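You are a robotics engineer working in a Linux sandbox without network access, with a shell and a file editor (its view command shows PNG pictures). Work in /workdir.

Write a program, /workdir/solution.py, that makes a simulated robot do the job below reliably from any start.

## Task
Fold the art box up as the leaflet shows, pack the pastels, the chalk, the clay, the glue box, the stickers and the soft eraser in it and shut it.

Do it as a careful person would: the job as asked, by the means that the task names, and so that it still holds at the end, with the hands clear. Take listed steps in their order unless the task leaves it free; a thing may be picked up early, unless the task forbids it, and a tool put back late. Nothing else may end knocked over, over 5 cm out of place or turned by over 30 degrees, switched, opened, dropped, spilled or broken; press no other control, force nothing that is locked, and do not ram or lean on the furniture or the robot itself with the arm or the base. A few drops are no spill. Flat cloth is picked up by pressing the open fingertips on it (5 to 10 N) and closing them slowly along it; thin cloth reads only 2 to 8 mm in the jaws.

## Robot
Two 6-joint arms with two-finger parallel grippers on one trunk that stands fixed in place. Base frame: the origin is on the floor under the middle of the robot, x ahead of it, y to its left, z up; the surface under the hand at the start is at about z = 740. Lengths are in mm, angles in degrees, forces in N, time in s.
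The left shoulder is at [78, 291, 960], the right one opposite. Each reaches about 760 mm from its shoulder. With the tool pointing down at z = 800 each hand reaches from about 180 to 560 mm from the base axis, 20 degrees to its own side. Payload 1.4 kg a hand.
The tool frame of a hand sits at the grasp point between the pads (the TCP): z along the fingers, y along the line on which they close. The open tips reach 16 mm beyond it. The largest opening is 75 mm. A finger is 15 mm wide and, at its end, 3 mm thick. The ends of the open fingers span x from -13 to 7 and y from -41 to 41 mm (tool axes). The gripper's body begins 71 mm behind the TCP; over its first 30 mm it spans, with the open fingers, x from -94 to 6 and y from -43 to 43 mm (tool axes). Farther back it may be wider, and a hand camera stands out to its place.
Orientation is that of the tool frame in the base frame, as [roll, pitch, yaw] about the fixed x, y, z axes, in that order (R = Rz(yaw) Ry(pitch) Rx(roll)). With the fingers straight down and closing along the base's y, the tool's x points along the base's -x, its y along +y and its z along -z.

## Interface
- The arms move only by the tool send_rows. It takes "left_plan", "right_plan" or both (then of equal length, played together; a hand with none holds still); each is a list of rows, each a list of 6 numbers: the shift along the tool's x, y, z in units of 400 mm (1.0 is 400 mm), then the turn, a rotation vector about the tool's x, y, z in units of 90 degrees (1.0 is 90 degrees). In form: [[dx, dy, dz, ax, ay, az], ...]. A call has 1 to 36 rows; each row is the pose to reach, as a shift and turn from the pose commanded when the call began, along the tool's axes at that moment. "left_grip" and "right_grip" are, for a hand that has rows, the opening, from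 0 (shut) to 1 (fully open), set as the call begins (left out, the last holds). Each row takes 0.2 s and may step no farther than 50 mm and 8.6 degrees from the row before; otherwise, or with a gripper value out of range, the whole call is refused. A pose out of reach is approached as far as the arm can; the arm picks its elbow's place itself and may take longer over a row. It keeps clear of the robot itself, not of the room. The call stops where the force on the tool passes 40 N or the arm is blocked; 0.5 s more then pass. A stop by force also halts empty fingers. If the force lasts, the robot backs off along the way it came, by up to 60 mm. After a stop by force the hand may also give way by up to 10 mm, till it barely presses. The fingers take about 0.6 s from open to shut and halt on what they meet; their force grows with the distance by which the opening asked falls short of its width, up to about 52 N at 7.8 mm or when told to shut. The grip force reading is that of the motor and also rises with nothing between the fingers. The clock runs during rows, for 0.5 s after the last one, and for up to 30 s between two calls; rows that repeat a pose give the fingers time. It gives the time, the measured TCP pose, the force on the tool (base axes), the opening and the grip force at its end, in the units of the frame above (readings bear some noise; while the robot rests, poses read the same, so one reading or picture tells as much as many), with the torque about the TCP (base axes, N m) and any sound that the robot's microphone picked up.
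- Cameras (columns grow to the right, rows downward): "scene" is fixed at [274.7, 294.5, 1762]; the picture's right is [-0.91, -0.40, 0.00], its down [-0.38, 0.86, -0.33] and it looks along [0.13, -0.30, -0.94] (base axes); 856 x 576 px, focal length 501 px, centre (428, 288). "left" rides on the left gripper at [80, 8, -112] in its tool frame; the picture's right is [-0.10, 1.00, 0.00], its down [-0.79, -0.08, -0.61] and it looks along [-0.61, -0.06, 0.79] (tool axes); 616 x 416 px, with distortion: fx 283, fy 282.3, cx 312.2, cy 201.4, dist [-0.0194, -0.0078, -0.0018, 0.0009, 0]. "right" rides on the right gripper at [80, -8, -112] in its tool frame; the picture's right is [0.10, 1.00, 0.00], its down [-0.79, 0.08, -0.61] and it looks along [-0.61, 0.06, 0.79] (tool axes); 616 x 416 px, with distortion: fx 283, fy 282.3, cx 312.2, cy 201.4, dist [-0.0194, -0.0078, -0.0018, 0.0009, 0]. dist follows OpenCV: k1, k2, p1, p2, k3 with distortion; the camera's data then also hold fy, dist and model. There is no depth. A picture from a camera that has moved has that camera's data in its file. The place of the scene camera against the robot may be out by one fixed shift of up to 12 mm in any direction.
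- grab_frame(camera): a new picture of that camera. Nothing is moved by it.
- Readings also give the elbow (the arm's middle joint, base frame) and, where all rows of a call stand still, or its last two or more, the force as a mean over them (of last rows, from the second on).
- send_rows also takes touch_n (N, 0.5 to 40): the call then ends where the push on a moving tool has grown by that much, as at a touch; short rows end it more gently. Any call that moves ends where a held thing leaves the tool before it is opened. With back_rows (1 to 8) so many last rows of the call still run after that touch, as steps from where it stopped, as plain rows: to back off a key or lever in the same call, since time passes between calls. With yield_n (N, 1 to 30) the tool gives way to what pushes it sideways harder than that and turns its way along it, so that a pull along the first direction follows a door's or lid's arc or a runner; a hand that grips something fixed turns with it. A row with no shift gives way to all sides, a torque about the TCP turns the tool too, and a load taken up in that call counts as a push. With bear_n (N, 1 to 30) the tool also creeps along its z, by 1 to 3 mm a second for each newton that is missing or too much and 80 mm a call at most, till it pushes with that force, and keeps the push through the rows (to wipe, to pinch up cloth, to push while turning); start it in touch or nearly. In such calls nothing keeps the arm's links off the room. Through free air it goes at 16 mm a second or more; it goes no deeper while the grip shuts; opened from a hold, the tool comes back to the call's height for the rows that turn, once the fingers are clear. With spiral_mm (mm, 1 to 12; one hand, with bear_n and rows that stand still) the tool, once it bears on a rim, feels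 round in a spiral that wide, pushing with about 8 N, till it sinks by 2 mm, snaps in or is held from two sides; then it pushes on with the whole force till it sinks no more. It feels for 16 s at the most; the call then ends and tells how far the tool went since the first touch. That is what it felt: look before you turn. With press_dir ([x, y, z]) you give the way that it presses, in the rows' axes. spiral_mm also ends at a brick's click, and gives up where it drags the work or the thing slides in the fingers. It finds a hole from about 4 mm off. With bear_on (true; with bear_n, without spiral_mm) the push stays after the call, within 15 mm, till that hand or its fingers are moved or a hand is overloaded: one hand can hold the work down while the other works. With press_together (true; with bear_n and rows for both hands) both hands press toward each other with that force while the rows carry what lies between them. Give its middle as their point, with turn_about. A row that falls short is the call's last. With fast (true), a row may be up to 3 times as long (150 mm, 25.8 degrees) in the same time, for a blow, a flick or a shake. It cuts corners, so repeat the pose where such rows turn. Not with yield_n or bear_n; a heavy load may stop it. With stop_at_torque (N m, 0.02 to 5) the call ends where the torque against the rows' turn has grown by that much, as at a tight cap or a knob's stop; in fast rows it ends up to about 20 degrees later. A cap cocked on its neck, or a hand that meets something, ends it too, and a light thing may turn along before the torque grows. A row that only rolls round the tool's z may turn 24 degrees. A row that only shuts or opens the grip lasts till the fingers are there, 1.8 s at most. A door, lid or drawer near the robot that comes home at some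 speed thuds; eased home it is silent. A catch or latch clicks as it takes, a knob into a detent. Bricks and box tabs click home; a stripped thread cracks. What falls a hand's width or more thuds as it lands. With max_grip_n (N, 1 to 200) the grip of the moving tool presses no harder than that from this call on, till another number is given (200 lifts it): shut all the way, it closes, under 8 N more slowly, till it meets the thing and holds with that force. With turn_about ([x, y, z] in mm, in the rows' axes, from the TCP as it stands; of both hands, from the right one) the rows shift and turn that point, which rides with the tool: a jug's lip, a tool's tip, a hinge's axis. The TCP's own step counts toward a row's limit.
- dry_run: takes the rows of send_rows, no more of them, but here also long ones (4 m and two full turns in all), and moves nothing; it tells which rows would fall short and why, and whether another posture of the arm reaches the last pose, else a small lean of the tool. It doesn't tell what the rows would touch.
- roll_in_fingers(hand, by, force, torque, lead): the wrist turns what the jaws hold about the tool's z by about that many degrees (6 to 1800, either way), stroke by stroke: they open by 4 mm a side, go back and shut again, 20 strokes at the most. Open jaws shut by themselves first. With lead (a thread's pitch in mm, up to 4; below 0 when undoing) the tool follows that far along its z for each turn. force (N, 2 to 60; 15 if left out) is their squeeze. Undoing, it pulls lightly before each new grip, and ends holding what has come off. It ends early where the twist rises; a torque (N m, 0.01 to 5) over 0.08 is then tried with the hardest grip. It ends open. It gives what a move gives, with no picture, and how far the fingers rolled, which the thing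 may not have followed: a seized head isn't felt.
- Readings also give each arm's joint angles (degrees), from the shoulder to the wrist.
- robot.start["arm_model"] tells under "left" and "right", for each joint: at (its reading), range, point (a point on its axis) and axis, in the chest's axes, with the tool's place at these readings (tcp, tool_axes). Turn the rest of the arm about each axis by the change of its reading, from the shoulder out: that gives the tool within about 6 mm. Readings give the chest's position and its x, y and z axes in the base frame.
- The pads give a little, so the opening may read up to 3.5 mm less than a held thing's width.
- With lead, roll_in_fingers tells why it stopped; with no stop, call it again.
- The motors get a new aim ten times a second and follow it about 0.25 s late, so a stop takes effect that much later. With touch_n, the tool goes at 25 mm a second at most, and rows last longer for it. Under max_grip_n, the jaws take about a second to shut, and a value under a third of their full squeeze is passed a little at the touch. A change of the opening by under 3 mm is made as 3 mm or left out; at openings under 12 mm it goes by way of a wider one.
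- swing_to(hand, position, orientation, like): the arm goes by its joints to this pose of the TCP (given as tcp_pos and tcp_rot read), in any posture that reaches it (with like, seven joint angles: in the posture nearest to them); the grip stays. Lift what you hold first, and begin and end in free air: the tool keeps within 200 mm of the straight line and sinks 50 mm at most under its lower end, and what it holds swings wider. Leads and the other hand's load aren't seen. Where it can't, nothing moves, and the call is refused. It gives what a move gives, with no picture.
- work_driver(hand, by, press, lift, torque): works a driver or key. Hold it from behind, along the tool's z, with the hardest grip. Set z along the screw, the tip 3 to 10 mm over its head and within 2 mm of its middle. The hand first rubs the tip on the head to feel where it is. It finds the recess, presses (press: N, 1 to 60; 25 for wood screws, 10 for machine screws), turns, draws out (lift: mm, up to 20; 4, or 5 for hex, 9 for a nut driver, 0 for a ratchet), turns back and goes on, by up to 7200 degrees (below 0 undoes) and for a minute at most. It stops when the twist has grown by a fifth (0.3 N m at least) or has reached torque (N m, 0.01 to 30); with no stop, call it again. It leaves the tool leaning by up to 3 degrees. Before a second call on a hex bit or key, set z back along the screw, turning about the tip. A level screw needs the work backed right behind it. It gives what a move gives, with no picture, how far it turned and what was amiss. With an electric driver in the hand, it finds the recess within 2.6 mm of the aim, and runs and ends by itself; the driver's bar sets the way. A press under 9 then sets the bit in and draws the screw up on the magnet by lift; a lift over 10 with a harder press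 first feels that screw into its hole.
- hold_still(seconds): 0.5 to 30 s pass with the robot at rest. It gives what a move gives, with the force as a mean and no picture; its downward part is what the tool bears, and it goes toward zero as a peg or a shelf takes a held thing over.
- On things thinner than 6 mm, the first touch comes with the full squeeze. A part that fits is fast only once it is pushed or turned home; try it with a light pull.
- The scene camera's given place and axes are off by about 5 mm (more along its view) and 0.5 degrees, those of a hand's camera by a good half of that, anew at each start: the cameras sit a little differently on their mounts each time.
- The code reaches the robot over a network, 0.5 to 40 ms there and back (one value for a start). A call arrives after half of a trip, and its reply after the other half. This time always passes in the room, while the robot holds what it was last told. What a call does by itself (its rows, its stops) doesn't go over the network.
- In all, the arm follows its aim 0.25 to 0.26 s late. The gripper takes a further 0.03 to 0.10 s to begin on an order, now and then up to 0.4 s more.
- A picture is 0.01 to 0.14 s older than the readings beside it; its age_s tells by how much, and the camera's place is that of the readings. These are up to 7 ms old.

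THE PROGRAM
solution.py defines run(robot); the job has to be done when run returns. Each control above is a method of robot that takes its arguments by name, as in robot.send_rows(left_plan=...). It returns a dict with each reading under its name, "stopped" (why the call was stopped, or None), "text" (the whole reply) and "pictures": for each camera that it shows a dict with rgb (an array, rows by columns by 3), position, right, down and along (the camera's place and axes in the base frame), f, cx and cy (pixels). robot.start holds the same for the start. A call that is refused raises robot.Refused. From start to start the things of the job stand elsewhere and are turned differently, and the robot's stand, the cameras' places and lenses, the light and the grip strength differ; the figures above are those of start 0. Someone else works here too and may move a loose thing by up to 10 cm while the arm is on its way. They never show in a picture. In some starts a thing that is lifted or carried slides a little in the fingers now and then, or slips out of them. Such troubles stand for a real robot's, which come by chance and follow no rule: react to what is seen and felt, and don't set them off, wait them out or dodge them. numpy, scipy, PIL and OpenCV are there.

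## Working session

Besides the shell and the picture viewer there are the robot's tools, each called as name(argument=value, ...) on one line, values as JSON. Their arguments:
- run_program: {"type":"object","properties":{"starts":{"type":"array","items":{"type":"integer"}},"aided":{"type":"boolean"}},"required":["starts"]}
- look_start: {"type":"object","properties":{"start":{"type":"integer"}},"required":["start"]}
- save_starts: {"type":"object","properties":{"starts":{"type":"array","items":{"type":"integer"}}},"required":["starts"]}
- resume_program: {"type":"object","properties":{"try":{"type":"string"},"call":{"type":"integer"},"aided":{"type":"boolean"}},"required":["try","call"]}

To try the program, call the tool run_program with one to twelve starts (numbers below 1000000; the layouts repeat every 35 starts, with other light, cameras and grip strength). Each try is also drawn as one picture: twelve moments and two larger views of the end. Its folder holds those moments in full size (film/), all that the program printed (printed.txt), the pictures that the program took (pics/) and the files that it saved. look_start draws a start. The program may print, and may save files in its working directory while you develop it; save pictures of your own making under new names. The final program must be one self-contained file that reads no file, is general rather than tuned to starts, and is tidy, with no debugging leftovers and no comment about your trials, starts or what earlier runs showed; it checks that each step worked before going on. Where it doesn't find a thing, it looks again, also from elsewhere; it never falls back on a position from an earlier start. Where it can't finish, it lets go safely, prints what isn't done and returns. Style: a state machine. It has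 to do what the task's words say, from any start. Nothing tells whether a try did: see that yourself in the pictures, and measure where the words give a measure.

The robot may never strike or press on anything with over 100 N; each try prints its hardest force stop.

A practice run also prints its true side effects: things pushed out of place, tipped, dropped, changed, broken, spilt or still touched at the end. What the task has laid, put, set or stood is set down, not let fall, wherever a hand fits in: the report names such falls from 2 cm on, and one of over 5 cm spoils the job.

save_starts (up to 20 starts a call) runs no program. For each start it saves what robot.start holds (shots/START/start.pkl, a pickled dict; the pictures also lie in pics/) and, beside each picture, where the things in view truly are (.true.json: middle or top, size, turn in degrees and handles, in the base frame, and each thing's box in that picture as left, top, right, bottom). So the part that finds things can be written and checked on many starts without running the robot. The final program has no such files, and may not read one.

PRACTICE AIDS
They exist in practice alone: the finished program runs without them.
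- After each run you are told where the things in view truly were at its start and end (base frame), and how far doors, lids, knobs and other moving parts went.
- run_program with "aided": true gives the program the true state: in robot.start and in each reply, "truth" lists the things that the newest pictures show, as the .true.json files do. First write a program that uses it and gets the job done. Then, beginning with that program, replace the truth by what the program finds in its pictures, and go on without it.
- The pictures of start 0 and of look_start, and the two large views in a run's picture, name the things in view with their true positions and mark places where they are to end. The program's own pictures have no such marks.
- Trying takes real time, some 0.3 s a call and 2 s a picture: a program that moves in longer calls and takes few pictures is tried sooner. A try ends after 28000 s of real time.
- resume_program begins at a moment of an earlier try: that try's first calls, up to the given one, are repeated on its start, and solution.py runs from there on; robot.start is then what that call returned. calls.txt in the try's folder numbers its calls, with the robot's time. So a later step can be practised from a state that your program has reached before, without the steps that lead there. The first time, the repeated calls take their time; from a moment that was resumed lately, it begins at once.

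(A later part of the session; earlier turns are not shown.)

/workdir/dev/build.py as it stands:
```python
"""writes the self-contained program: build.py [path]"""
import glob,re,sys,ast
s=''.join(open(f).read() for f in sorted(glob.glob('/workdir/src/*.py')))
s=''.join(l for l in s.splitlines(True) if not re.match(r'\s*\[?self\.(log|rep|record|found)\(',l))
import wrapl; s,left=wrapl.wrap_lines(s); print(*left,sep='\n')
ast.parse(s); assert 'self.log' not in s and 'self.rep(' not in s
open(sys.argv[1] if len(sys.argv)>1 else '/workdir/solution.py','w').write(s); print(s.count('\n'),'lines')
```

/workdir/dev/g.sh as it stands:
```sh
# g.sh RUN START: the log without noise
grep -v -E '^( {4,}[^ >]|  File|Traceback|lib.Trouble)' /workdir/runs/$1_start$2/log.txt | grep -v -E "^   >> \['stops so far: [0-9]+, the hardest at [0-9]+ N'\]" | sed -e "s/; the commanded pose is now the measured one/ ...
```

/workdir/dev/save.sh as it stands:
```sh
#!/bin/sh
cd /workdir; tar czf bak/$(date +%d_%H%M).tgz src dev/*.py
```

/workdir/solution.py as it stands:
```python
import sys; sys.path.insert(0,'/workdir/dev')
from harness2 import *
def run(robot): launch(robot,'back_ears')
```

resume_program(try="087_start2433", call=205, aided=true)

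```text
start 2433: the program ran to its end; ended at 428 s after 12 calls; force stops 0; side effects: art box is still touched; art box back is still touched; picture: runs/094_start2433/film.png
truly, at the start (base frame, mm): art box middle [391.0, 58.0, 741.0], turned 0.0 degrees; pastels middle [464.0, 501.0, 748.0], turned 71.0 degrees; art box inside top [391.0, 59.0, 743.0], turned 0.0 degrees; chalk middle [658.0, 325.0, 750.0], turned -161.0 degrees; clay middle [620.0, 460.0, 749.0], turned 82.0 degrees; glue box middle [668.0, -281.0, 750.0], turned -37.0 degrees; stickers middle [513.0, -237.0, 750.0], turned -68.0 degrees; soft eraser middle [329.0, -288.0, 748.0], turned -168.0 degrees; art box inner wall middle [391.0, -115.0, 741.0], turned to -0.0 degrees (shut 90.0, open 0.0); art box left front ear middle [263.0, -55.0, 741.0], turned to -0.0 degrees (shut 90.0, open 0.0); art box wall top middle [391.0, -86.0, 741.0], turned to -0.0 degrees (shut 90.0, open 0.0); art box front wall middle [391.0, -56.0, 741.0], turned to -0.0 degrees (shut 90.0, open 0.0); art box left side middle [263.0, 58.0, 741.0], turned to 0.0 degrees (shut 90.0, open 0.0); art box right front ear middle [519.0, -55.0, 741.0], turned to -0.0 degrees (shut 90.0, open 0.0); art box lid flap middle [391.0, 382.0, 741.0], turned to 0.0 degrees (shut 90.0, open 0.0); art box right side middle [519.0, 57.0, 741.0], turned to 0.0 degrees (shut 90.0, open 0.0)
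truly, at the end (base frame, mm): art box middle [409.0, -3.0, 741.0], turned -20.0 degrees; pastels middle [464.0, 501.0, 748.0], turned 71.0 degrees; art box inside top [410.0, -2.0, 743.0], turned -20.0 degrees; chalk middle [344.0, 517.0, 750.0], turned -180.0 degrees; clay middle [620.0, 460.0, 749.0], turned 82.0 degrees; glue box middle [668.0, -281.0, 750.0], turned -37.0 degrees; stickers middle [513.0, -237.0, 750.0], turned -68.0 degrees; soft eraser middle [329.0, -288.0, 748.0], turned -168.0 degrees; art box back wall middle [448.0, 103.0, 742.0], turned to 0.2 degrees (shut 90.0, open 0.0); art box wall top middle [381.0, -82.0, 795.0], turned to 89.6 degrees (shut 90.0, open 0.0); art box inner wall middle [382.0, -78.0, 769.0], turned to 89.7 degrees (shut 90.0, open 0.0); art box front wall middle [380.0, -85.0, 768.0], turned to 89.5 degrees (shut 90.0, open 0.0); art box right back ear middle [558.0, 56.0, 768.0], turned to -38.9 degrees (shut 90.0, open 0.0); art box left back ear middle [332.0, 137.0, 768.0], turned to -39.6 degrees (shut 90.0, open 0.0); art box lid middle [484.0, 205.0, 742.0], turned to -0.2 degrees (shut 90.0, open 0.0); art box right side middle [505.0, -38.0, 768.0], turned to 89.8 degrees (shut 90.0, open 0.0)
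truly, parts that move: art box inner wall turns from 90 (shut) to 0 (open) degrees: -0 at the start, -0 to 120.8 on the way, 89.7 at the end; art box left front ear turns from 90 (shut) to 0 (open) degrees: -0 at the start, -0 to -0 on the way, -0 at the end; art box wall top turns from 90 (shut) to 0 (open) degrees: -0 at the start, -0 to 96.4 on the way, 89.6 at the end; art box front wall turns from 90 (shut) to 0 (open) degrees: -0 at the start, -0 to 90.5 on the way, 89.5 at the end; art box left side turns from 90 (shut) to 0 (open) degrees: 0 at the start, 0 to 90 on the way, 89.8 at the end; art box right front ear turns from 90 (shut) to 0 (open) degrees: -0 at the start, -0 to -0 on the way, -0 at the end; art box lid flap turns from 90 (shut) to 0 (open) degrees: 0 at the start, 0 to 0 on the way, 0 at the end; art box right side turns from 90 (shut) to 0 (open) degrees: 0 at the start, 0 to 89.8 on the way, 89.8 at the end
```

```bash
cd /workdir; for d in $(ls -d runs/* | tail -1); do echo $d; cut -c1-170 $d/log.txt; done; sh dev/g.sh 087 2437 220 | grep -B12 -A6 "PRINT"
```

```text
runs/094_start2433
resume /workdir/runs/087_start2433/k2_lock_front_405.60.pkl 405.6
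  slid: r tip [  1.  -83.   10.7] err [ 1.   0.2 -6.3] [-0.2 -0.6  0. ] F [0.3 1.4 9.3] w 9.5
   >> ['heard: click, click']
  pressed: r tip [ -0.3 -85.4  51.7] err [-0.3 -3.4 -3.3] [-1.  -0.3  0.1] F [ 0.   0.9 25.8] w 0.0
  pressed: r tip [  0.9 -80.7  51.1] err [ 0.9 -2.8 -3.9] [-0.6 -0.4  0.1] F [ 0.9 -0.2 26.4] w 0.0
== back_ears at call 217, 428 s, cpu 0.1
plan 13
  swept 62: l tip [-111.    64.3   26.9] err [-6.1  1.   0. ] [-0.1  1.  -0.1] F [-0.7  0.3  0.3] w 62.0
  swept 0: l tip [-97.9  54.8  28.8] err [2.1 7.8 0.8] [ 0.2 -0.1  0.8] F [-0.6  2.3  1.1] w 6.0
  swept 40: l tip [-99.   49.8  84.1] err [ 1.   2.8 -3.9] [ 0.3 -0.   0.1] F [-0.3  0.7 -0.8] w 40.0
SNAP 15 near_back_ear 0.84 [397. -83.] -14 err [ 0.2  1.1 -0.2] tilt 0 nbe=91 top=85/82 inner=95/99
  evidence [[30.0, 35.0]]
== back_ears at call 237, 465 s, cpu 0.7
plan 7 (array([345., -80.]), 2)
SNAP 16 back 0.88 [349. -81.] 2 err [ 0.6  0.5 -0.1] tilt 0 top=85/81 inner=95/99 back=0
  swept 62: l tip [111.7  64.9  31.9] err [6.7 1.6 5. ] [-0.3 -1.6  0.3] F [ 0.7  0.1 -0.4] w 62.0
  swept 0: l tip [100.9  54.2  31.2] err [0.9 7.2 3.2] [ 0.3  0.2 -0.4] F [ 2.3  1.1 -0.3] w 6.4
   >> ['left hand out of reach, approached as far as the arm can: row 6 (row 6: the arm would meet the other arm; short by 13.0 mm and 0.0 degrees)']
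PRINT back_ears: a move fell short
== recover at call 250, 486 s, cpu 0.6
SNAP 17 near_back_ear far_back_ear 0.87 [350. -84.] 2 err [ 1.2  0.4 -0.1] tilt 0 fbe=90? nbe=89? top=85/80 inner=95/99
SNAP 18 near_back_ear far_back_ear 0.87 [351. -84.] 2 err [ 1.4  0.3 -0.1] tilt 0 fbe=90 nbe=90 top=85/80 inner=95/99
  evidence [[71.0, 89.0], [96.0, 105.0]]
== back_ears at call 261, 502 s, cpu 1.0
  front: r tip [  1.3 -81.9  18.1] err [1.3 1.3 0.1] [-0.  -0.2  0.1] F [0.9 1.1 1. ] w 8.4
--
plan 12
SNAP 39 back lid 0.74 [372. -33.] 10 err [ 1.9  1.3 -0.1] tilt 0 top=85/80 inner=93/100 back=91 lid=63
== tuck_flap at call 504, 946 s, cpu 0.5
  OFF left [24.1  3.5] call 509 [37.7 37.3 99.7 18.3 70.4 47.6] [ 38.1  39.4 100.3  18.7  72.1  47.4]
SNAP 40 lid 0.84 [374. -35.] 10 err [ 3.4  1.7 -0.2] tilt 0 top=85/80 inner=93/99 lid=83 flap=100/105
  tucked: l tip [ -5.3 -12.7  66.4] err [ -3.3  13.3 -14.1] [3.6 0.4 0.5] F [0.1 2.  6.3] w 0.8
== press_lid at call 509, 951 s, cpu 0.3
  out: l tip [-4.6 -8.8 52.6] err [ 0.7  3.9 -5.9] [ 1.6 -0.1  0.3] F [ 0.5 -1.7  3.6] w 0.4
  pressed: l tip [-4.7 -8.3 51.6] err [ 0.6  4.4 -3.4] [ 1.4 -0.2  0.4] F [ 0.8 -1.   8.3] w 0.4
== check_lid at call 516, 967 s, cpu 0.0
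SNAP 41 back lid 0.87 [373. -41.] 10 err [ 2.4 -0.6 -0.3] tilt 0 top=85/80 inner=93/99 back=85/88 lid=96 flap=90/85
  evidence [[59.0, 64.0], [190.0, 218.0]]
PRINT The box is folded up, packed and shut.
== None at call 522, 974 s, cpu 0.5
```

```bash
cd /workdir; sh dev/save.sh; cd dev; python3 build.py; cd ..; python3 -m py_compile solution.py && diff bak/solution_088.py solution.py
```

```text
2959 lines
2740a2741,2746
>     def press_wall(self, y, force):
>         """Presses on top of the doubled wall with the shut fingers."""
>         self.follow(self.right, clamp_step(-10, y=y), 0, wait=3)
>         self.follow(self.right, [clamp_step(-2, 0, push, y) for push in (4, force)], stride=8, wait=2)
>         self.follow(self.right, [clamp_step(-2, y=y), clamp_step(-10, y=y)])
> 
2742c2748,2751
<         """Squeezes the inner wall upright, so that its tabs find their slots, and presses them home."""
---
>         """Squeezes the inner wall upright, so that its tabs find their slots, and presses them home.
> 
>         They click a little before they are right down, so a second press comes over the inner wall itself.
>         """
2752,2753c2761,2762
<         self.follow(right, clamp_step(-10, y=y), 0, wait=3)
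<         self.follow(right, [clamp_step(-2, 0, force, y) for force in (4, 25)], stride=8, wait=2)
---
>         self.press_wall(y, 25)
>         self.press_wall(y + 4, 25)
2755,2757c2764,2766
<             self.follow(right, clamp_step(-2, 0, 32, y), stride=4, wait=2)
<         self.follow(right, [clamp_step(-2, y=y), clamp_step(-50, y=y)])
<         self.box = self.box.but(front=90, top=85, inner=95, near=90, far=90, near_front_ear=90, far_front_ear=90)
---
>             self.press_wall(y + 4, 32)
>         self.follow(right, clamp_step(-50, y=y + 4))
>         self.box = self.box.but(front=90, top=90, inner=90, near=90, far=90, near_front_ear=90, far_front_ear=90)
```

run_program(starts=[3012,3013,3014,3015,3016,3017,3018,3019,3020,3021,3022,3023])

```text
start 3012: the program ran to its end; ended at 865 s after 471 calls; force stops 0; side effects: none; picture: runs/095_start3012/film.png
truly, at the start (base frame, mm): art box middle [399.0, -88.0, 741.0], turned 6.0 degrees; pastels middle [450.0, 363.0, 748.0], turned -93.0 degrees; art box inside top [399.0, -86.0, 743.0], turned 6.0 degrees; chalk middle [532.0, 271.0, 750.0], turned -74.0 degrees; clay middle [630.0, 369.0, 749.0], turned -69.0 degrees; glue box middle [565.0, -395.0, 750.0], turned -17.0 degrees; stickers middle [347.0, -390.0, 750.0], turned 85.0 degrees; soft eraser middle [431.0, -406.0, 748.0], turned -134.0 degrees; art box left front ear middle [284.0, -214.0, 741.0], turned to -0.0 degrees (shut 90.0, open 0.0); art box front wall middle [411.0, -200.0, 741.0], turned to -0.0 degrees (shut 90.0, open 0.0); art box wall top middle [415.0, -230.0, 741.0], turned to -0.0 degrees (shut 90.0, open 0.0); art box inner wall middle [418.0, -259.0, 741.0], turned to -0.0 degrees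 (shut 90.0, open 0.0); art box left side middle [272.0, -102.0, 741.0], turned to 0.0 degrees (shut 90.0, open 0.0); art box right front ear middle [539.0, -186.0, 741.0], turned to -0.0 degrees (shut 90.0, open 0.0); art box lid flap middle [363.0, 235.0, 741.0], turned to 0.0 degrees (shut 90.0, open 0.0); art box left back ear middle [259.0, 10.0, 741.0], turned to 0.0 degrees (shut 90.0, open 0.0)
truly, at the end (base frame, mm): art box middle [372.0, -41.0, 741.0], turned 10.0 degrees; art box wall top middle [386.0, -123.0, 795.0], turned to 83.2 degrees (shut 90.0, open 0.0); art box front wall middle [387.0, -126.0, 768.0], turned to 89.5 degrees (shut 90.0, open 0.0); art box inner wall middle [385.0, -119.0, 769.0], turned to 96.0 degrees (shut 90.0, open 0.0); art box lid flap middle [385.0, -115.0, 769.0], turned to 86.4 degrees (shut 90.0, open 0.0); art box left side middle [272.0, -58.0, 768.0], turned to 90.1 degrees (shut 90.0, open 0.0); art box left lid wing middle [275.0, -53.0, 772.0], turned to 88.7 degrees (shut 90.0, open 0.0); art box lid middle [371.0, -34.0, 793.0], turned to 93.4 degrees (shut 90.0, open 0.0); art box back wall middle [357.0, 46.0, 768.0], turned to 87.7 degrees (shut 90.0, open 0.0); art box right lid wing middle [466.0, -20.0, 772.0], turned to 91.0 degrees (shut 90.0, open 0.0); art box right side middle [472.0, -23.0, 768.0], turned to 89.7 degrees (shut 90.0, open 0.0)
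truly, parts that move: art box left front ear turns from 90 (shut) to 0 (open) degrees: -0 at the start, -76.8 to 145.4 on the way, 89.6 at the end; art box front wall turns from 90 (shut) to 0 (open) degrees: -0 at the start, -0 to 90.5 on the way, 89.5 at the end; art box wall top turns from 90 (shut) to 0 (open) degrees: -0 at the start, -0 to 96.5 on the way, 83.2 at the end; art box inner wall turns from 90 (shut) to 0 (open) degrees: -0 at the start, -0 to 120.1 on the way, 96 at the end; art box left side turns from 90 (shut) to 0 (open) degrees: 0 at the start, 0 to 160.7 on the way, 90.1 at the end; art box right front ear turns from 90 (shut) to 0 (open) degrees: -0 at the start, -76.7 to 145.3 on the way, 89.6 at the end; art box lid flap turns from 90 (shut) to 0 (open) degrees: 0 at the start, -0.7 to 148.7 on the way, 86.4 at the end; art box left back ear turns from 90 (shut) to 0 (open) degrees: 0 at the start, -76.8 to 172 on the way, 89.9 at the end
The box is folded up, packed and shut.

start 3013: the program ran to its end; ended at 964 s after 517 calls; force stops 0; side effects: none; picture: runs/095_start3013/film.png
truly, at the start (base frame, mm): art box middle [386.0, -65.0, 741.0], turned 33.0 degrees; pastels middle [287.0, 365.0, 748.0], turned -161.0 degrees; art box inside top [385.0, -63.0, 743.0], turned 33.0 degrees; chalk middle [549.0, 138.0, 750.0], turned 64.0 degrees; clay middle [525.0, 376.0, 749.0], turned 152.0 degrees; glue box middle [523.0, -315.0, 750.0], turned -30.0 degrees; stickers middle [295.0, -345.0, 750.0], turned -108.0 degrees; soft eraser middle [560.0, -407.0, 748.0], turned -45.0 degrees; art box left side middle [278.0, -134.0, 741.0], turned to 0.0 degrees (shut 90.0, open 0.0); art box left front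 ear middle [340.0, -229.0, 741.0], turned to -0.0 degrees (shut 90.0, open 0.0); art box left back ear middle [218.0, -40.0, 741.0], turned to 0.0 degrees (shut 90.0, open 0.0); art box front wall middle [448.0, -160.0, 741.0], turned to -0.0 degrees (shut 90.0, open 0.0); art box wall top middle [464.0, -185.0, 741.0], turned to -0.0 degrees (shut 90.0, open 0.0); art box back wall middle [325.0, 30.0, 741.0], turned to -0.0 degrees (shut 90.0, open 0.0); art box inner wall middle [480.0, -210.0, 741.0], turned to -0.0 degrees (shut 90.0, open 0.0); art box left lid wing middle [165.0, 60.0, 741.0], turned to 0.0 degrees (shut 90.0, open 0.0)
truly, at the end (base frame, mm): art box inside top [372.0, -32.0, 743.0], turned 9.0 degrees; art box wall top middle [385.0, -116.0, 795.0], turned to 89.9 degrees (shut 90.0, open 0.0); art box front wall middle [385.0, -119.0, 768.0], turned to 89.5 degrees (shut 90.0, open 0.0); art box inner wall middle [384.0, -112.0, 768.0], turned to 89.4 degrees (shut 90.0, open 0.0); art box lid flap middle [383.0, -107.0, 766.0], turned to 85.3 degrees (shut 90.0, open 0.0); art box back wall middle [358.0, 53.0, 768.0], turned to 87.7 degrees (shut 90.0, open 0.0); art box left side middle [271.0, -49.0, 768.0], turned to 89.7 degrees (shut 90.0, open 0.0); art box left lid wing middle [276.0, -44.0, 770.0], turned to 90.7 degrees (shut 90.0, open 0.0); art box lid middle [371.0, -26.0, 791.0], turned to 94.5 degrees (shut 90.0, open 0.0); art box right side middle [472.0, -18.0, 768.0], turned to 89.7 degrees (shut 90.0, open 0.0)
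truly, parts that move: art box left side turns from 90 (shut) to 0 (open) degrees: 0 at the start, 0 to 160.9 on the way, 89.7 at the end; art box left front ear turns from 90 (shut) to 0 (open) degrees: -0 at the start, -77.5 to 144.7 on the way, 89.6 at the end; art box left back ear turns from 90 (shut) to 0 (open) degrees: 0 at the start, -77.4 to 172 on the way, 89.5 at the end; art box front wall turns from 90 (shut) to 0 (open) degrees: -0 at the start, -0.7 to 90.5 on the way, 89.5 at the end; art box wall top turns from 90 (shut) to 0 (open) degrees: -0 at the start, -0 to 97.6 on the way, 89.9 at the end; art box back wall turns from 90 (shut) to 0 (open) degrees: -0 at the start, -2.1 to 90.5 on the way, 87.7 at the end; art box inner wall turns from 90 (shut) to 0 (open) degrees: -0 at the start, -0 to 120.4 on the way, 89.4 at the end; art box left lid wing turns from 90 (shut) to 0 (open) degrees: 0 at the start, 0 to 154.7 on the way, 90.7 at the end
The box is folded up, packed and shut.

start 3014: the program ran to its end; ended at 1111 s after 611 calls; force stops 0; side effects: none; picture: runs/095_start3014/film.png
truly, at the start (base frame, mm): art box middle [420.0, -366.0, 741.0], turned -38.0 degrees; pastels middle [653.0, 64.0, 748.0], turned 143.0 degrees; art box inside top [421.0, -365.0, 743.0], turned -38.0 degrees; chalk middle [702.0, -84.0, 750.0], turned 128.0 degrees; clay middle [505.0, 8.0, 749.0], turned -29.0 degrees; glue box middle [88.0, -512.0, 750.0], turned -110.0 degrees; stickers middle [216.0, -611.0, 750.0], turned -5.0 degrees; soft eraser middle [337.0, -622.0, 748.0], turned -35.0 degrees; art box inner wall middle [315.0, -503.0, 741.0], turned to -0.0 degrees (shut 90.0, open 0.0); art box wall top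 middle [333.0, -480.0, 741.0], turned to -0.0 degrees (shut 90.0, open 0.0); art box left front ear middle [250.0, -377.0, 741.0], turned to -0.0 degrees (shut 90.0, open 0.0); art box front wall middle [351.0, -456.0, 741.0], turned to -0.0 degrees (shut 90.0, open 0.0); art box right front ear middle [453.0, -534.0, 741.0], turned to -0.0 degrees (shut 90.0, open 0.0); art box left side middle [319.0, -288.0, 741.0], turned to 0.0 degrees (shut 90.0, open 0.0); art box right side middle [522.0, -445.0, 741.0], turned to 0.0 degrees (shut 90.0, open 0.0)
truly, at the end (base frame, mm): art box middle [426.0, -142.0, 741.0], turned 9.0 degrees; art box wall top middle [440.0, -225.0, 795.0], turned to 89.6 degrees (shut 90.0, open 0.0); art box front wall middle [440.0, -228.0, 768.0], turned to 89.5 degrees (shut 90.0, open 0.0); art box inner wall middle [439.0, -221.0, 768.0], turned to 89.6 degrees (shut 90.0, open 0.0); art box lid flap middle [439.0, -217.0, 770.0], turned to 86.5 degrees (shut 90.0, open 0.0); art box left lid wing middle [330.0, -154.0, 772.0], turned to 90.6 degrees (shut 90.0, open 0.0); art box left side middle [326.0, -159.0, 768.0], turned to 89.7 degrees (shut 90.0, open 0.0); art box lid middle [425.0, -136.0, 793.0], turned to 93.3 degrees (shut 90.0, open 0.0); art box right lid wing middle [521.0, -123.0, 772.0], turned to 91.6 degrees (shut 90.0, open 0.0); art box back wall middle [412.0, -56.0, 768.0], turned to 87.7 degrees (shut 90.0, open 0.0); art box right side middle [526.0, -126.0, 768.0], turned to 89.7 degrees (shut 90.0, open 0.0); art kit leaflet middle [743.0, -412.0, 873.0], turned -131.0 degrees
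truly, parts that move: art box inner wall turns from 90 (shut) to 0 (open) degrees: -0 at the start, -0 to 120.2 on the way, 89.6 at the end; art box wall top turns from 90 (shut) to 0 (open) degrees: -0 at the start, -0 to 97.4 on the way, 89.6 at the end; art box left front ear turns from 90 (shut) to 0 (open) degrees: -0 at the start, -77.7 to 145 on the way, 89.6 at the end; art box front wall turns from 90 (shut) to 0 (open) degrees: -0 at the start, -0 to 90.5 on the way, 89.5 at the end; art box right front ear turns from 90 (shut) to 0 (open) degrees: -0 at the start, -74.8 to 145.7 on the way, 89.6 at the end; art box left side turns from 90 (shut) to 0 (open) degrees: 0 at the start, -0.6 to 161 on the way, 89.7 at the end; art box right side turns from 90 (shut) to 0 (open) degrees: 0 at the start, 0 to 160.4 on the way, 89.7 at the end; art box left lid wing turns from 90 (shut) to 0 (open) degrees: 0 at the start, 0 to 154.1 on the way, 90.6 at the end
The box is folded up, packed and shut.

start 3015: the program ran to its end; ended at 945 s after 509 calls; force stops 0; side effects: none; picture: runs/095_start3015/film.png
truly, at the start (base frame, mm): art box middle [386.0, -16.0, 741.0], turned 12.0 degrees; pastels middle [308.0, 534.0, 748.0], turned 38.0 degrees; art box inside top [386.0, -14.0, 743.0], turned 12.0 degrees; chalk middle [392.0, 419.0, 750.0], turned -82.0 degrees; clay middle [587.0, 338.0, 749.0], turned -77.0 degrees; glue box middle [357.0, -349.0, 750.0], turned 40.0 degrees; stickers middle [542.0, -322.0, 750.0], turned -97.0 degrees; soft eraser middle [304.0, -258.0, 748.0], turned -74.0 degrees; art box left side middle [261.0, -43.0, 741.0], turned to 0.0 degrees (shut 90.0, open 0.0); art box left front ear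 middle [285.0, -153.0, 741.0], turned to -0.0 degrees (shut 90.0, open 0.0); art box left back ear middle [237.0, 67.0, 741.0], turned to 0.0 degrees (shut 90.0, open 0.0); art box front wall middle [411.0, -126.0, 741.0], turned to -0.0 degrees (shut 90.0, open 0.0); art box wall top middle [417.0, -155.0, 741.0], turned to -0.0 degrees (shut 90.0, open 0.0); art box inner wall middle [423.0, -184.0, 741.0], turned to -0.0 degrees (shut 90.0, open 0.0); art box back wall middle [362.0, 95.0, 741.0], turned to -0.0 degrees (shut 90.0, open 0.0); art box lid flap middle [316.0, 302.0, 741.0], turned to 0.0 degrees (shut 90.0, open 0.0)
truly, at the end (base frame, mm): art box inside top [376.0, -34.0, 743.0], turned 10.0 degrees; art box wall top middle [391.0, -117.0, 795.0], turned to 83.0 degrees (shut 90.0, open 0.0); art box front wall middle [391.0, -121.0, 768.0], turned to 89.5 degrees (shut 90.0, open 0.0); art box inner wall middle [390.0, -114.0, 769.0], turned to 96.2 degrees (shut 90.0, open 0.0); art box lid flap middle [389.0, -109.0, 766.0], turned to 85.3 degrees (shut 90.0, open 0.0); art box back wall middle [360.0, 51.0, 768.0], turned to 87.7 degrees (shut 90.0, open 0.0); art box left side middle [276.0, -53.0, 768.0], turned to 89.7 degrees (shut 90.0, open 0.0); art box left lid wing middle [280.0, -48.0, 771.0], turned to 90.7 degrees (shut 90.0, open 0.0); art box lid middle [375.0, -28.0, 791.0], turned to 94.5 degrees (shut 90.0, open 0.0); art box right lid wing middle [471.0, -14.0, 771.0], turned to 88.5 degrees (shut 90.0, open 0.0); art box right side middle [476.0, -17.0, 768.0], turned to 89.7 degrees (shut 90.0, open 0.0)
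truly, parts that move: art box left side turns from 90 (shut) to 0 (open) degrees: 0 at the start, 0 to 161.1 on the way, 89.7 at the end; art box left front ear turns from 90 (shut) to 0 (open) degrees: -0 at the start, -78.2 to 144.6 on the way, 89.6 at the end; art box left back ear turns from 90 (shut) to 0 (open) degrees: 0 at the start, -78.2 to 172 on the way, 90 at the end; art box front wall turns from 90 (shut) to 0 (open) degrees: -0 at the start, -0 to 90.5 on the way, 89.5 at the end; art box wall top turns from 90 (shut) to 0 (open) degrees: -0 at the start, -0 to 91.6 on the way, 83 at the end; art box inner wall turns from 90 (shut) to 0 (open) degrees: -0 at the start, -0 to 121.2 on the way, 96.2 at the end; art box back wall turns from 90 (shut) to 0 (open) degrees: -0 at the start, -0.2 to 90.5 on the way, 87.7 at the end; art box lid flap turns from 90 (shut) to 0 (open) degrees: 0 at the start, -0.4 to 149 on the way, 85.3 at the end
The box is folded up, packed and shut.

start 3016: the program ran to its end; ended at 904 s after 488 calls; force stops 0; side effects: none; picture: runs/095_start3016/film.png
truly, at the start (base frame, mm): art box middle [364.0, -77.0, 741.0], turned -25.0 degrees; pastels middle [409.0, 345.0, 748.0], turned 141.0 degrees; art box inside top [365.0, -75.0, 743.0], turned -25.0 degrees; chalk middle [275.0, 279.0, 750.0], turned 171.0 degrees; clay middle [665.0, 237.0, 749.0], turned -148.0 degrees; glue box middle [327.0, -342.0, 750.0], turned -31.0 degrees; stickers middle [458.0, -423.0, 750.0], turned 173.0 degrees; soft eraser middle [491.0, -295.0, 748.0], turned -179.0 degrees; art box left back ear middle [295.0, 79.0, 741.0], turned to 0.0 degrees (shut 90.0, open 0.0); art box front wall middle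 [316.0, -180.0, 741.0], turned to -0.0 degrees (shut 90.0, open 0.0); art box wall top middle [304.0, -207.0, 741.0], turned to -0.0 degrees (shut 90.0, open 0.0); art box inner wall middle [291.0, -233.0, 741.0], turned to -0.0 degrees (shut 90.0, open 0.0); art box left side middle [248.0, -23.0, 741.0], turned to 0.0 degrees (shut 90.0, open 0.0); art box left front ear middle [200.0, -125.0, 741.0], turned to -0.0 degrees (shut 90.0, open 0.0); art box left lid wing middle [352.0, 177.0, 741.0], turned to 0.0 degrees (shut 90.0, open 0.0); art box back wall middle [412.0, 26.0, 741.0], turned to -0.0 degrees (shut 90.0, open 0.0)
truly, at the end (base frame, mm): art box inside top [397.0, -84.0, 743.0], turned 9.0 degrees; art box wall top middle [411.0, -169.0, 795.0], turned to 90.1 degrees (shut 90.0, open 0.0); art box front wall middle [412.0, -172.0, 768.0], turned to 89.5 degrees (shut 90.0, open 0.0); art box inner wall middle [411.0, -165.0, 768.0], turned to 89.2 degrees (shut 90.0, open 0.0); art box lid flap middle [410.0, -160.0, 766.0], turned to 85.2 degrees (shut 90.0, open 0.0); art box left side middle [297.0, -103.0, 768.0], turned to 89.8 degrees (shut 90.0, open 0.0); art box left lid wing middle [300.0, -98.0, 770.0], turned to 88.1 degrees (shut 90.0, open 0.0); art box lid middle [396.0, -79.0, 791.0], turned to 94.6 degrees (shut 90.0, open 0.0); art box right lid wing middle [493.0, -66.0, 770.0], turned to 88.2 degrees (shut 90.0, open 0.0); art box right side middle [498.0, -69.0, 768.0], turned to 89.7 degrees (shut 90.0, open 0.0); art box back wall middle [383.0, 0.0, 768.0], turned to 87.7 degrees (shut 90.0, open 0.0)
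truly, parts that move: art box left back ear turns from 90 (shut) to 0 (open) degrees: 0 at the start, -77.7 to 172 on the way, 89.5 at the end; art box front wall turns from 90 (shut) to 0 (open) degrees: -0 at the start, -0 to 90.5 on the way, 89.5 at the end; art box wall top turns from 90 (shut) to 0 (open) degrees: -0 at the start, -0 to 97.4 on the way, 90.1 at the end; art box inner wall turns from 90 (shut) to 0 (open) degrees: -0 at the start, -0 to 119.8 on the way, 89.2 at the end; art box left side turns from 90 (shut) to 0 (open) degrees: 0 at the start, 0 to 161 on the way, 89.8 at the end; art box left front ear turns from 90 (shut) to 0 (open) degrees: -0 at the start, -77.8 to 144.8 on the way, 89.6 at the end; art box left lid wing turns from 90 (shut) to 0 (open) degrees: 0 at the start, 0 to 150 on the way, 88.1 at the end; art box back wall turns from 90 (shut) to 0 (open) degrees: -0 at the start, -2.1 to 90.5 on the way, 87.7 at the end
The box is folded up, packed and shut.

start 3017: the program ran to its end; ended at 1122 s after 620 calls; force stops 0; side effects: none; picture: runs/095_start3017/film.png
truly, at the start (base frame, mm): art box middle [358.0, -341.0, 741.0], turned -66.0 degrees; pastels middle [771.0, -144.0, 748.0], turned -113.0 degrees; art box inside top [360.0, -340.0, 743.0], turned -66.0 degrees; chalk middle [713.0, 35.0, 750.0], turned -68.0 degrees; clay middle [643.0, -70.0, 749.0], turned -38.0 degrees; glue box middle [379.0, -687.0, 750.0], turned -41.0 degrees; stickers middle [67.0, -482.0, 750.0], turned 125.0 degrees; soft eraser middle [321.0, -582.0, 748.0], turned 133.0 degrees; art box inner wall middle [200.0, -410.0, 741.0], turned to -0.0 degrees (shut 90.0, open 0.0); art box right front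 ear middle [307.0, -503.0, 741.0], turned to -0.0 degrees (shut 90.0, open 0.0); art box wall top middle [227.0, -399.0, 741.0], turned to -0.0 degrees (shut 90.0, open 0.0); art box front wall middle [255.0, -387.0, 741.0], turned to -0.0 degrees (shut 90.0, open 0.0); art box right side middle [410.0, -458.0, 741.0], turned to 0.0 degrees (shut 90.0, open 0.0); art box left front ear middle [204.0, -269.0, 741.0], turned to -0.0 degrees (shut 90.0, open 0.0); art box left side middle [306.0, -224.0, 741.0], turned to 0.0 degrees (shut 90.0, open 0.0)
truly, at the end (base frame, mm): art box middle [398.0, -164.0, 741.0], turned 1.0 degrees; art box inside top [398.0, -162.0, 743.0], turned 1.0 degrees; art box wall top middle [399.0, -248.0, 795.0], turned to 90.0 degrees (shut 90.0, open 0.0); art box front wall middle [399.0, -251.0, 768.0], turned to 89.5 degrees (shut 90.0, open 0.0); art box inner wall middle [399.0, -244.0, 768.0], turned to 89.2 degrees (shut 90.0, open 0.0); art box lid flap middle [399.0, -239.0, 766.0], turned to 85.2 degrees (shut 90.0, open 0.0); art box lid middle [398.0, -157.0, 791.0], turned to 94.6 degrees (shut 90.0, open 0.0); art box left side middle [296.0, -166.0, 768.0], turned to 89.9 degrees (shut 90.0, open 0.0); art box left lid wing middle [300.0, -161.0, 770.0], turned to 88.1 degrees (shut 90.0, open 0.0); art box right lid wing middle [495.0, -158.0, 770.0], turned to 88.6 degrees (shut 90.0, open 0.0); art box right side middle [499.0, -162.0, 768.0], turned to 89.7 degrees (shut 90.0, open 0.0); art box back wall middle [396.0, -76.0, 768.0], turned to 87.7 degrees (shut 90.0, open 0.0); art kit leaflet middle [638.0, -572.0, 873.0], turned -140.0 degrees
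truly, parts that move: art box inner wall turns from 90 (shut) to 0 (open) degrees: -0 at the start, -0 to 119.6 on the way, 89.2 at the end; art box right front ear turns from 90 (shut) to 0 (open) degrees: -0 at the start, -75.2 to 145.3 on the way, 89.6 at the end; art box wall top turns from 90 (shut) to 0 (open) degrees: -0 at the start, -0 to 97.3 on the way, 90 at the end; art box front wall turns from 90 (shut) to 0 (open) degrees: -0 at the start, -0 to 90.5 on the way, 89.5 at the end; art box right side turns from 90 (shut) to 0 (open) degrees: 0 at the start, 0 to 160.6 on the way, 89.7 at the end; art box left front ear turns from 90 (shut) to 0 (open) degrees: -0 at the start, -78 to 145.4 on the way, 89.6 at the end; art box left side turns from 90 (shut) to 0 (open) degrees: 0 at the start, 0 to 161.1 on the way, 89.9 at the end; art box left back ear turns from 90 (shut) to 0 (open) degrees: 0 at the start, -78 to 172 on the way, 89.5 at the end
The box is folded up, packed and shut.

start 3018: the program ran to its end; ended at 1088 s after 653 calls; force stops 0; side effects: none; picture: runs/095_start3018/film.png
truly, at the start (base frame, mm): art box middle [410.0, -90.0, 741.0], turned 152.0 degrees; pastels middle [650.0, 228.0, 748.0], turned -2.0 degrees; art box inside top [409.0, -92.0, 743.0], turned 152.0 degrees; chalk middle [373.0, 310.0, 750.0], turned -175.0 degrees; clay middle [471.0, 400.0, 749.0], turned -46.0 degrees; glue box middle [653.0, -434.0, 750.0], turned -18.0 degrees; stickers middle [511.0, -399.0, 750.0], turned -99.0 degrees; soft eraser middle [573.0, -313.0, 748.0], turned -29.0 degrees; art box lid flap middle [258.0, -377.0, 741.0], turned to 0.0 degrees (shut 90.0, open 0.0); art box lid middle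 [306.0, -286.0, 741.0], turned to 0.0 degrees (shut 90.0, open 0.0); art box left lid wing middle [408.0, -344.0, 741.0], turned to 0.0 degrees (shut 90.0, open 0.0); art box right lid wing middle [201.0, -234.0, 741.0], turned to 0.0 degrees (shut 90.0, open 0.0); art box back wall middle [357.0, -190.0, 741.0], turned to -0.0 degrees (shut 90.0, open 0.0); art box left back ear middle [470.0, -250.0, 741.0], turned to 0.0 degrees (shut 90.0, open 0.0); art box right back ear middle [244.0, -130.0, 741.0], turned to 0.0 degrees (shut 90.0, open 0.0)
truly, at the end (base frame, mm): art box middle [366.0, 49.0, 741.0], turned 171.0 degrees; pastels middle [326.0, -3.0, 751.0], turned 170.0 degrees; art box inside top [366.0, 47.0, 743.0], turned 171.0 degrees; chalk middle [321.0, 7.0, 770.0], turned 165.0 degrees; clay middle [338.0, 93.0, 752.0], turned -9.0 degrees; glue box middle [412.0, 39.0, 753.0], turned 80.0 degrees; stickers middle [410.0, 41.0, 773.0], turned -10.0 degrees; soft eraser middle [339.0, 81.0, 769.0], turned 169.0 degrees; art box lid flap middle [317.0, -255.0, 763.0], turned to 75.9 degrees (shut 90.0, open 0.0); art box wall top middle [379.0, 131.0, 795.0], turned to 88.4 degrees (shut 90.0, open 0.0); art box left lid wing middle [427.0, -188.0, 763.0], turned to 88.2 degrees (shut 90.0, open 0.0); art box front wall middle [380.0, 135.0, 768.0], turned to 89.5 degrees (shut 90.0, open 0.0); art box lid middle [331.0, -169.0, 742.0], turned to -1.0 degrees (shut 90.0, open 0.0); art box inner wall middle [379.0, 128.0, 769.0], turned to 90.8 degrees (shut 90.0, open 0.0); art box right lid wing middle [235.0, -157.0, 763.0], turned to 91.3 degrees (shut 90.0, open 0.0); art box left front ear middle [451.0, 120.0, 768.0], turned to 89.6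 degrees (shut 90.0, open 0.0)
truly, parts that move: art box lid flap turns from 90 (shut) to 0 (open) degrees: 0 at the start, -0.2 to 149.1 on the way, 75.9 at the end; art box lid turns from 90 (shut) to 0 (open) degrees: 0 at the start, -1 to 11.3 on the way, -1 at the end; art box left lid wing turns from 90 (shut) to 0 (open) degrees: 0 at the start, -0.4 to 150.1 on the way, 88.2 at the end; art box right lid wing turns from 90 (shut) to 0 (open) degrees: 0 at the start, 0 to 155.1 on the way, 91.3 at the end; art box back wall turns from 90 (shut) to 0 (open) degrees: -0 at the start, -2.1 to 27.8 on the way, 0.8 at the end; art box left back ear turns from 90 (shut) to 0 (open) degrees: 0 at the start, -76.1 to 172 on the way, 90.1 at the end; art box right back ear turns from 90 (shut) to 0 (open) degrees: 0 at the start, -78.7 to 172 on the way, 70.9 at the end; art box right front ear turns from 90 (shut) to 0 (open) degrees: -0 at the start, -78.8 to 144.8 on the way, 89.6 at the end
The box is folded up, packed and shut.

start 3019: the program ran to its end; ended at 912 s after 494 calls; force stops 0; side effects: none; picture: runs/095_start3019/film.png
truly, at the start (base frame, mm): art box middle [484.0, -66.0, 741.0], turned -27.0 degrees; pastels middle [411.0, 366.0, 748.0], turned -98.0 degrees; art box inside top [485.0, -64.0, 743.0], turned -27.0 degrees; chalk middle [622.0, 353.0, 750.0], turned -157.0 degrees; clay middle [399.0, 245.0, 749.0], turned -18.0 degrees; glue box middle [431.0, -383.0, 750.0], turned 58.0 degrees; stickers middle [698.0, -311.0, 750.0], turned -88.0 degrees; soft eraser middle [597.0, -404.0, 748.0], turned 5.0 degrees; art box left back ear middle [420.0, 92.0, 741.0], turned to 0.0 degrees (shut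 90.0, open 0.0); art box left side middle [370.0, -8.0, 741.0], turned to 0.0 degrees (shut 90.0, open 0.0); art box left front ear middle [319.0, -109.0, 741.0], turned to -0.0 degrees (shut 90.0, open 0.0); art box left lid wing middle [479.0, 188.0, 741.0], turned to 0.0 degrees (shut 90.0, open 0.0); art box inner wall middle [407.0, -220.0, 741.0], turned to -0.0 degrees (shut 90.0, open 0.0); art box wall top middle [420.0, -194.0, 741.0], turned to -0.0 degrees (shut 90.0, open 0.0); art box front wall middle [434.0, -167.0, 741.0], turned to -0.0 degrees (shut 90.0, open 0.0); art box back wall middle [535.0, 36.0, 741.0], turned to -0.0 degrees (shut 90.0, open 0.0)
truly, at the end (base frame, mm): art box wall top middle [412.0, -117.0, 795.0], turned to 88.3 degrees (shut 90.0, open 0.0); art box front wall middle [413.0, -121.0, 768.0], turned to 89.5 degrees (shut 90.0, open 0.0); art box inner wall middle [412.0, -114.0, 769.0], turned to 90.9 degrees (shut 90.0, open 0.0); art box lid flap middle [411.0, -109.0, 766.0], turned to 85.3 degrees (shut 90.0, open 0.0); art box left side middle [297.0, -53.0, 768.0], turned to 89.9 degrees (shut 90.0, open 0.0); art box back wall middle [382.0, 51.0, 768.0], turned to 87.7 degrees (shut 90.0, open 0.0); art box left lid wing middle [300.0, -48.0, 771.0], turned to 88.2 degrees (shut 90.0, open 0.0); art box lid middle [396.0, -28.0, 791.0], turned to 94.5 degrees (shut 90.0, open 0.0); art box right lid wing middle [493.0, -13.0, 770.0], turned to 88.2 degrees (shut 90.0, open 0.0); art box right side middle [497.0, -17.0, 768.0], turned to 89.7 degrees (shut 90.0, open 0.0)
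truly, parts that move: art box left back ear turns from 90 (shut) to 0 (open) degrees: 0 at the start, -78 to 172 on the way, 89.5 at the end; art box left side turns from 90 (shut) to 0 (open) degrees: 0 at the start, 0 to 161.1 on the way, 89.9 at the end; art box left front ear turns from 90 (shut) to 0 (open) degrees: -0 at the start, -78 to 145.3 on the way, 89.6 at the end; art box left lid wing turns from 90 (shut) to 0 (open) degrees: 0 at the start, 0 to 150.3 on the way, 88.2 at the end; art box inner wall turns from 90 (shut) to 0 (open) degrees: -0 at the start, -0 to 120.3 on the way, 90.9 at the end; art box wall top turns from 90 (shut) to 0 (open) degrees: -0 at the start, -0 to 97.3 on the way, 88.3 at the end; art box front wall turns from 90 (shut) to 0 (open) degrees: -0 at the start, -0 to 90.5 on the way, 89.5 at the end; art box back wall turns from 90 (shut) to 0 (open) degrees: -0 at the start, -2.1 to 90.5 on the way, 87.7 at the end
The box is folded up, packed and shut.

start 3020: the program ran to its end; ended at 985 s after 550 calls; force stops 0; side effects: none; picture: runs/095_start3020/film.png
truly, at the start (base frame, mm): art box middle [413.0, -158.0, 741.0], turned 36.0 degrees; pastels middle [297.0, 263.0, 748.0], turned 66.0 degrees; art box inside top [412.0, -157.0, 743.0], turned 36.0 degrees; chalk middle [615.0, 295.0, 750.0], turned -178.0 degrees; clay middle [410.0, 275.0, 749.0], turned -19.0 degrees; glue box middle [354.0, -446.0, 750.0], turned -178.0 degrees; stickers middle [443.0, -480.0, 750.0], turned -166.0 degrees; soft eraser middle [526.0, -393.0, 748.0], turned 113.0 degrees; art box lid middle [281.0, 20.0, 741.0], turned to -0.0 degrees (shut 90.0, open 0.0); art box lid flap middle [220.0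, 104.0, 741.0], turned to 0.0 degrees (shut 90.0, open 0.0); art box right lid wing middle [374.0, 93.0, 741.0], turned to 0.0 degrees (shut 90.0, open 0.0); art box left lid wing middle [185.0, -47.0, 741.0], turned to 0.0 degrees (shut 90.0, open 0.0); art box back wall middle [345.0, -67.0, 741.0], turned to -0.0 degrees (shut 90.0, open 0.0); art box right back ear middle [449.0, 8.0, 741.0], turned to 0.0 degrees (shut 90.0, open 0.0); art box left front ear middle [376.0, -325.0, 741.0], turned to -0.0 degrees (shut 90.0, open 0.0); art box left back ear middle [243.0, -143.0, 741.0], turned to 0.0 degrees (shut 90.0, open 0.0)
truly, at the end (base frame, mm): art box inside top [371.0, -39.0, 743.0], turned 10.0 degrees; art box wall top middle [386.0, -123.0, 795.0], turned to 86.7 degrees (shut 90.0, open 0.0); art box front wall middle [386.0, -126.0, 768.0], turned to 89.5 degrees (shut 90.0, open 0.0); art box inner wall middle [385.0, -119.0, 769.0], turned to 92.5 degrees (shut 90.0, open 0.0); art box lid flap middle [384.0, -114.0, 766.0], turned to 85.3 degrees (shut 90.0, open 0.0); art box back wall middle [357.0, 46.0, 768.0], turned to 87.7 degrees (shut 90.0, open 0.0); art box left side middle [271.0, -58.0, 768.0], turned to 90.0 degrees (shut 90.0, open 0.0); art box left lid wing middle [276.0, -52.0, 771.0], turned to 91.2 degrees (shut 90.0, open 0.0); art box lid middle [370.0, -33.0, 791.0], turned to 94.5 degrees (shut 90.0, open 0.0); art box right lid wing middle [467.0, -19.0, 771.0], turned to 88.1 degrees (shut 90.0, open 0.0); art box right side middle [472.0, -23.0, 768.0], turned to 89.7 degrees (shut 90.0, open 0.0); art kit leaflet middle [736.0, -196.0, 873.0], turned -82.0 degrees
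truly, parts that move: art box lid turns from 90 (shut) to 0 (open) degrees: -0 at the start, -1 to 94.6 on the way, 94.5 at the end; art box lid flap turns from 90 (shut) to 0 (open) degrees: 0 at the start, -0.7 to 148.8 on the way, 85.3 at the end; art box right lid wing turns from 90 (shut) to 0 (open) degrees: 0 at the start, 0 to 149.9 on the way, 88.1 at the end; art box left lid wing turns from 90 (shut) to 0 (open) degrees: 0 at the start, 0 to 155.4 on the way, 91.2 at the end; art box back wall turns from 90 (shut) to 0 (open) degrees: -0 at the start, -2 to 90.5 on the way, 87.7 at the end; art box right back ear turns from 90 (shut) to 0 (open) degrees: 0 at the start, -72.6 to 172 on the way, 90.5 at the end; art box left front ear turns from 90 (shut) to 0 (open) degrees: -0 at the start, -77.4 to 145.1 on the way, 89.6 at the end; art box left back ear turns from 90 (shut) to 0 (open) degrees: 0 at the start, -77.3 to 172 on the way, 89.5 at the end
The box is folded up, packed and shut.

start 3021: the program ran to its end; ended at 1008 s after 508 calls; force stops 0; side effects: none; picture: runs/095_start3021/film.png
truly, at the start (base frame, mm): art box middle [510.0, -111.0, 741.0], turned -23.0 degrees; pastels middle [383.0, 380.0, 748.0], turned 157.0 degrees; art box inside top [510.0, -110.0, 743.0], turned -23.0 degrees; chalk middle [523.0, 324.0, 750.0], turned 163.0 degrees; clay middle [714.0, 280.0, 749.0], turned 130.0 degrees; glue box middle [399.0, -425.0, 750.0], turned 20.0 degrees; stickers middle [594.0, -390.0, 750.0], turned 37.0 degrees; soft eraser middle [737.0, -361.0, 748.0], turned -50.0 degrees; art box left front ear middle [348.0, -165.0, 741.0], turned to -0.0 degrees (shut 90.0, open 0.0); art box left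 side middle [392.0, -61.0, 741.0], turned to 0.0 degrees (shut 90.0, open 0.0); art box wall top middle [453.0, -243.0, 741.0], turned to -0.0 degrees (shut 90.0, open 0.0); art box front wall middle [465.0, -216.0, 741.0], turned to -0.0 degrees (shut 90.0, open 0.0); art box inner wall middle [442.0, -270.0, 741.0], turned to -0.0 degrees (shut 90.0, open 0.0); art box left back ear middle [436.0, 42.0, 741.0], turned to 0.0 degrees (shut 90.0, open 0.0); art box right front ear middle [583.0, -265.0, 741.0], turned to -0.0 degrees (shut 90.0, open 0.0); art box back wall middle [554.0, -7.0, 741.0], turned to -0.0 degrees (shut 90.0, open 0.0)
truly, at the end (base frame, mm): art box wall top middle [411.0, -121.0, 795.0], turned to 88.2 degrees (shut 90.0, open 0.0); art box front wall middle [411.0, -124.0, 768.0], turned to 89.5 degrees (shut 90.0, open 0.0); art box inner wall middle [410.0, -117.0, 769.0], turned to 91.0 degrees (shut 90.0, open 0.0); art box lid flap middle [409.0, -113.0, 766.0], turned to 85.2 degrees (shut 90.0, open 0.0); art box left side middle [296.0, -56.0, 768.0], turned to 89.7 degrees (shut 90.0, open 0.0); art box left lid wing middle [300.0, -51.0, 770.0], turned to 88.5 degrees (shut 90.0, open 0.0); art box back wall middle [382.0, 48.0, 768.0], turned to 87.8 degrees (shut 90.0, open 0.0); art box lid middle [396.0, -32.0, 791.0], turned to 94.5 degrees (shut 90.0, open 0.0); art box right side middle [497.0, -22.0, 768.0], turned to 89.7 degrees (shut 90.0, open 0.0)
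truly, parts that move: art box left front ear turns from 90 (shut) to 0 (open) degrees: -0 at the start, -76 to 144.8 on the way, 89.6 at the end; art box left side turns from 90 (shut) to 0 (open) degrees: 0 at the start, 0 to 160.5 on the way, 89.7 at the end; art box wall top turns from 90 (shut) to 0 (open) degrees: -0 at the start, -0 to 96.3 on the way, 88.2 at the end; art box front wall turns from 90 (shut) to 0 (open) degrees: -0 at the start, -0 to 90.5 on the way, 89.5 at the end; art box inner wall turns from 90 (shut) to 0 (open) degrees: -0 at the start, -0 to 119.7 on the way, 91 at the end; art box left back ear turns from 90 (shut) to 0 (open) degrees: 0 at the start, -76 to 172 on the way, 89.5 at the end; art box right front ear turns from 90 (shut) to 0 (open) degrees: -0 at the start, -68.8 to 145.9 on the way, 89.6 at the end; art box back wall turns from 90 (shut) to 0 (open) degrees: -0 at the start, -1.9 to 90.5 on the way, 87.8 at the end
The box is folded up, packed and shut.

start 3022: the program ran to its end; ended at 911 s after 505 calls; force stops 0; side effects: none; picture: runs/095_start3022/film.png
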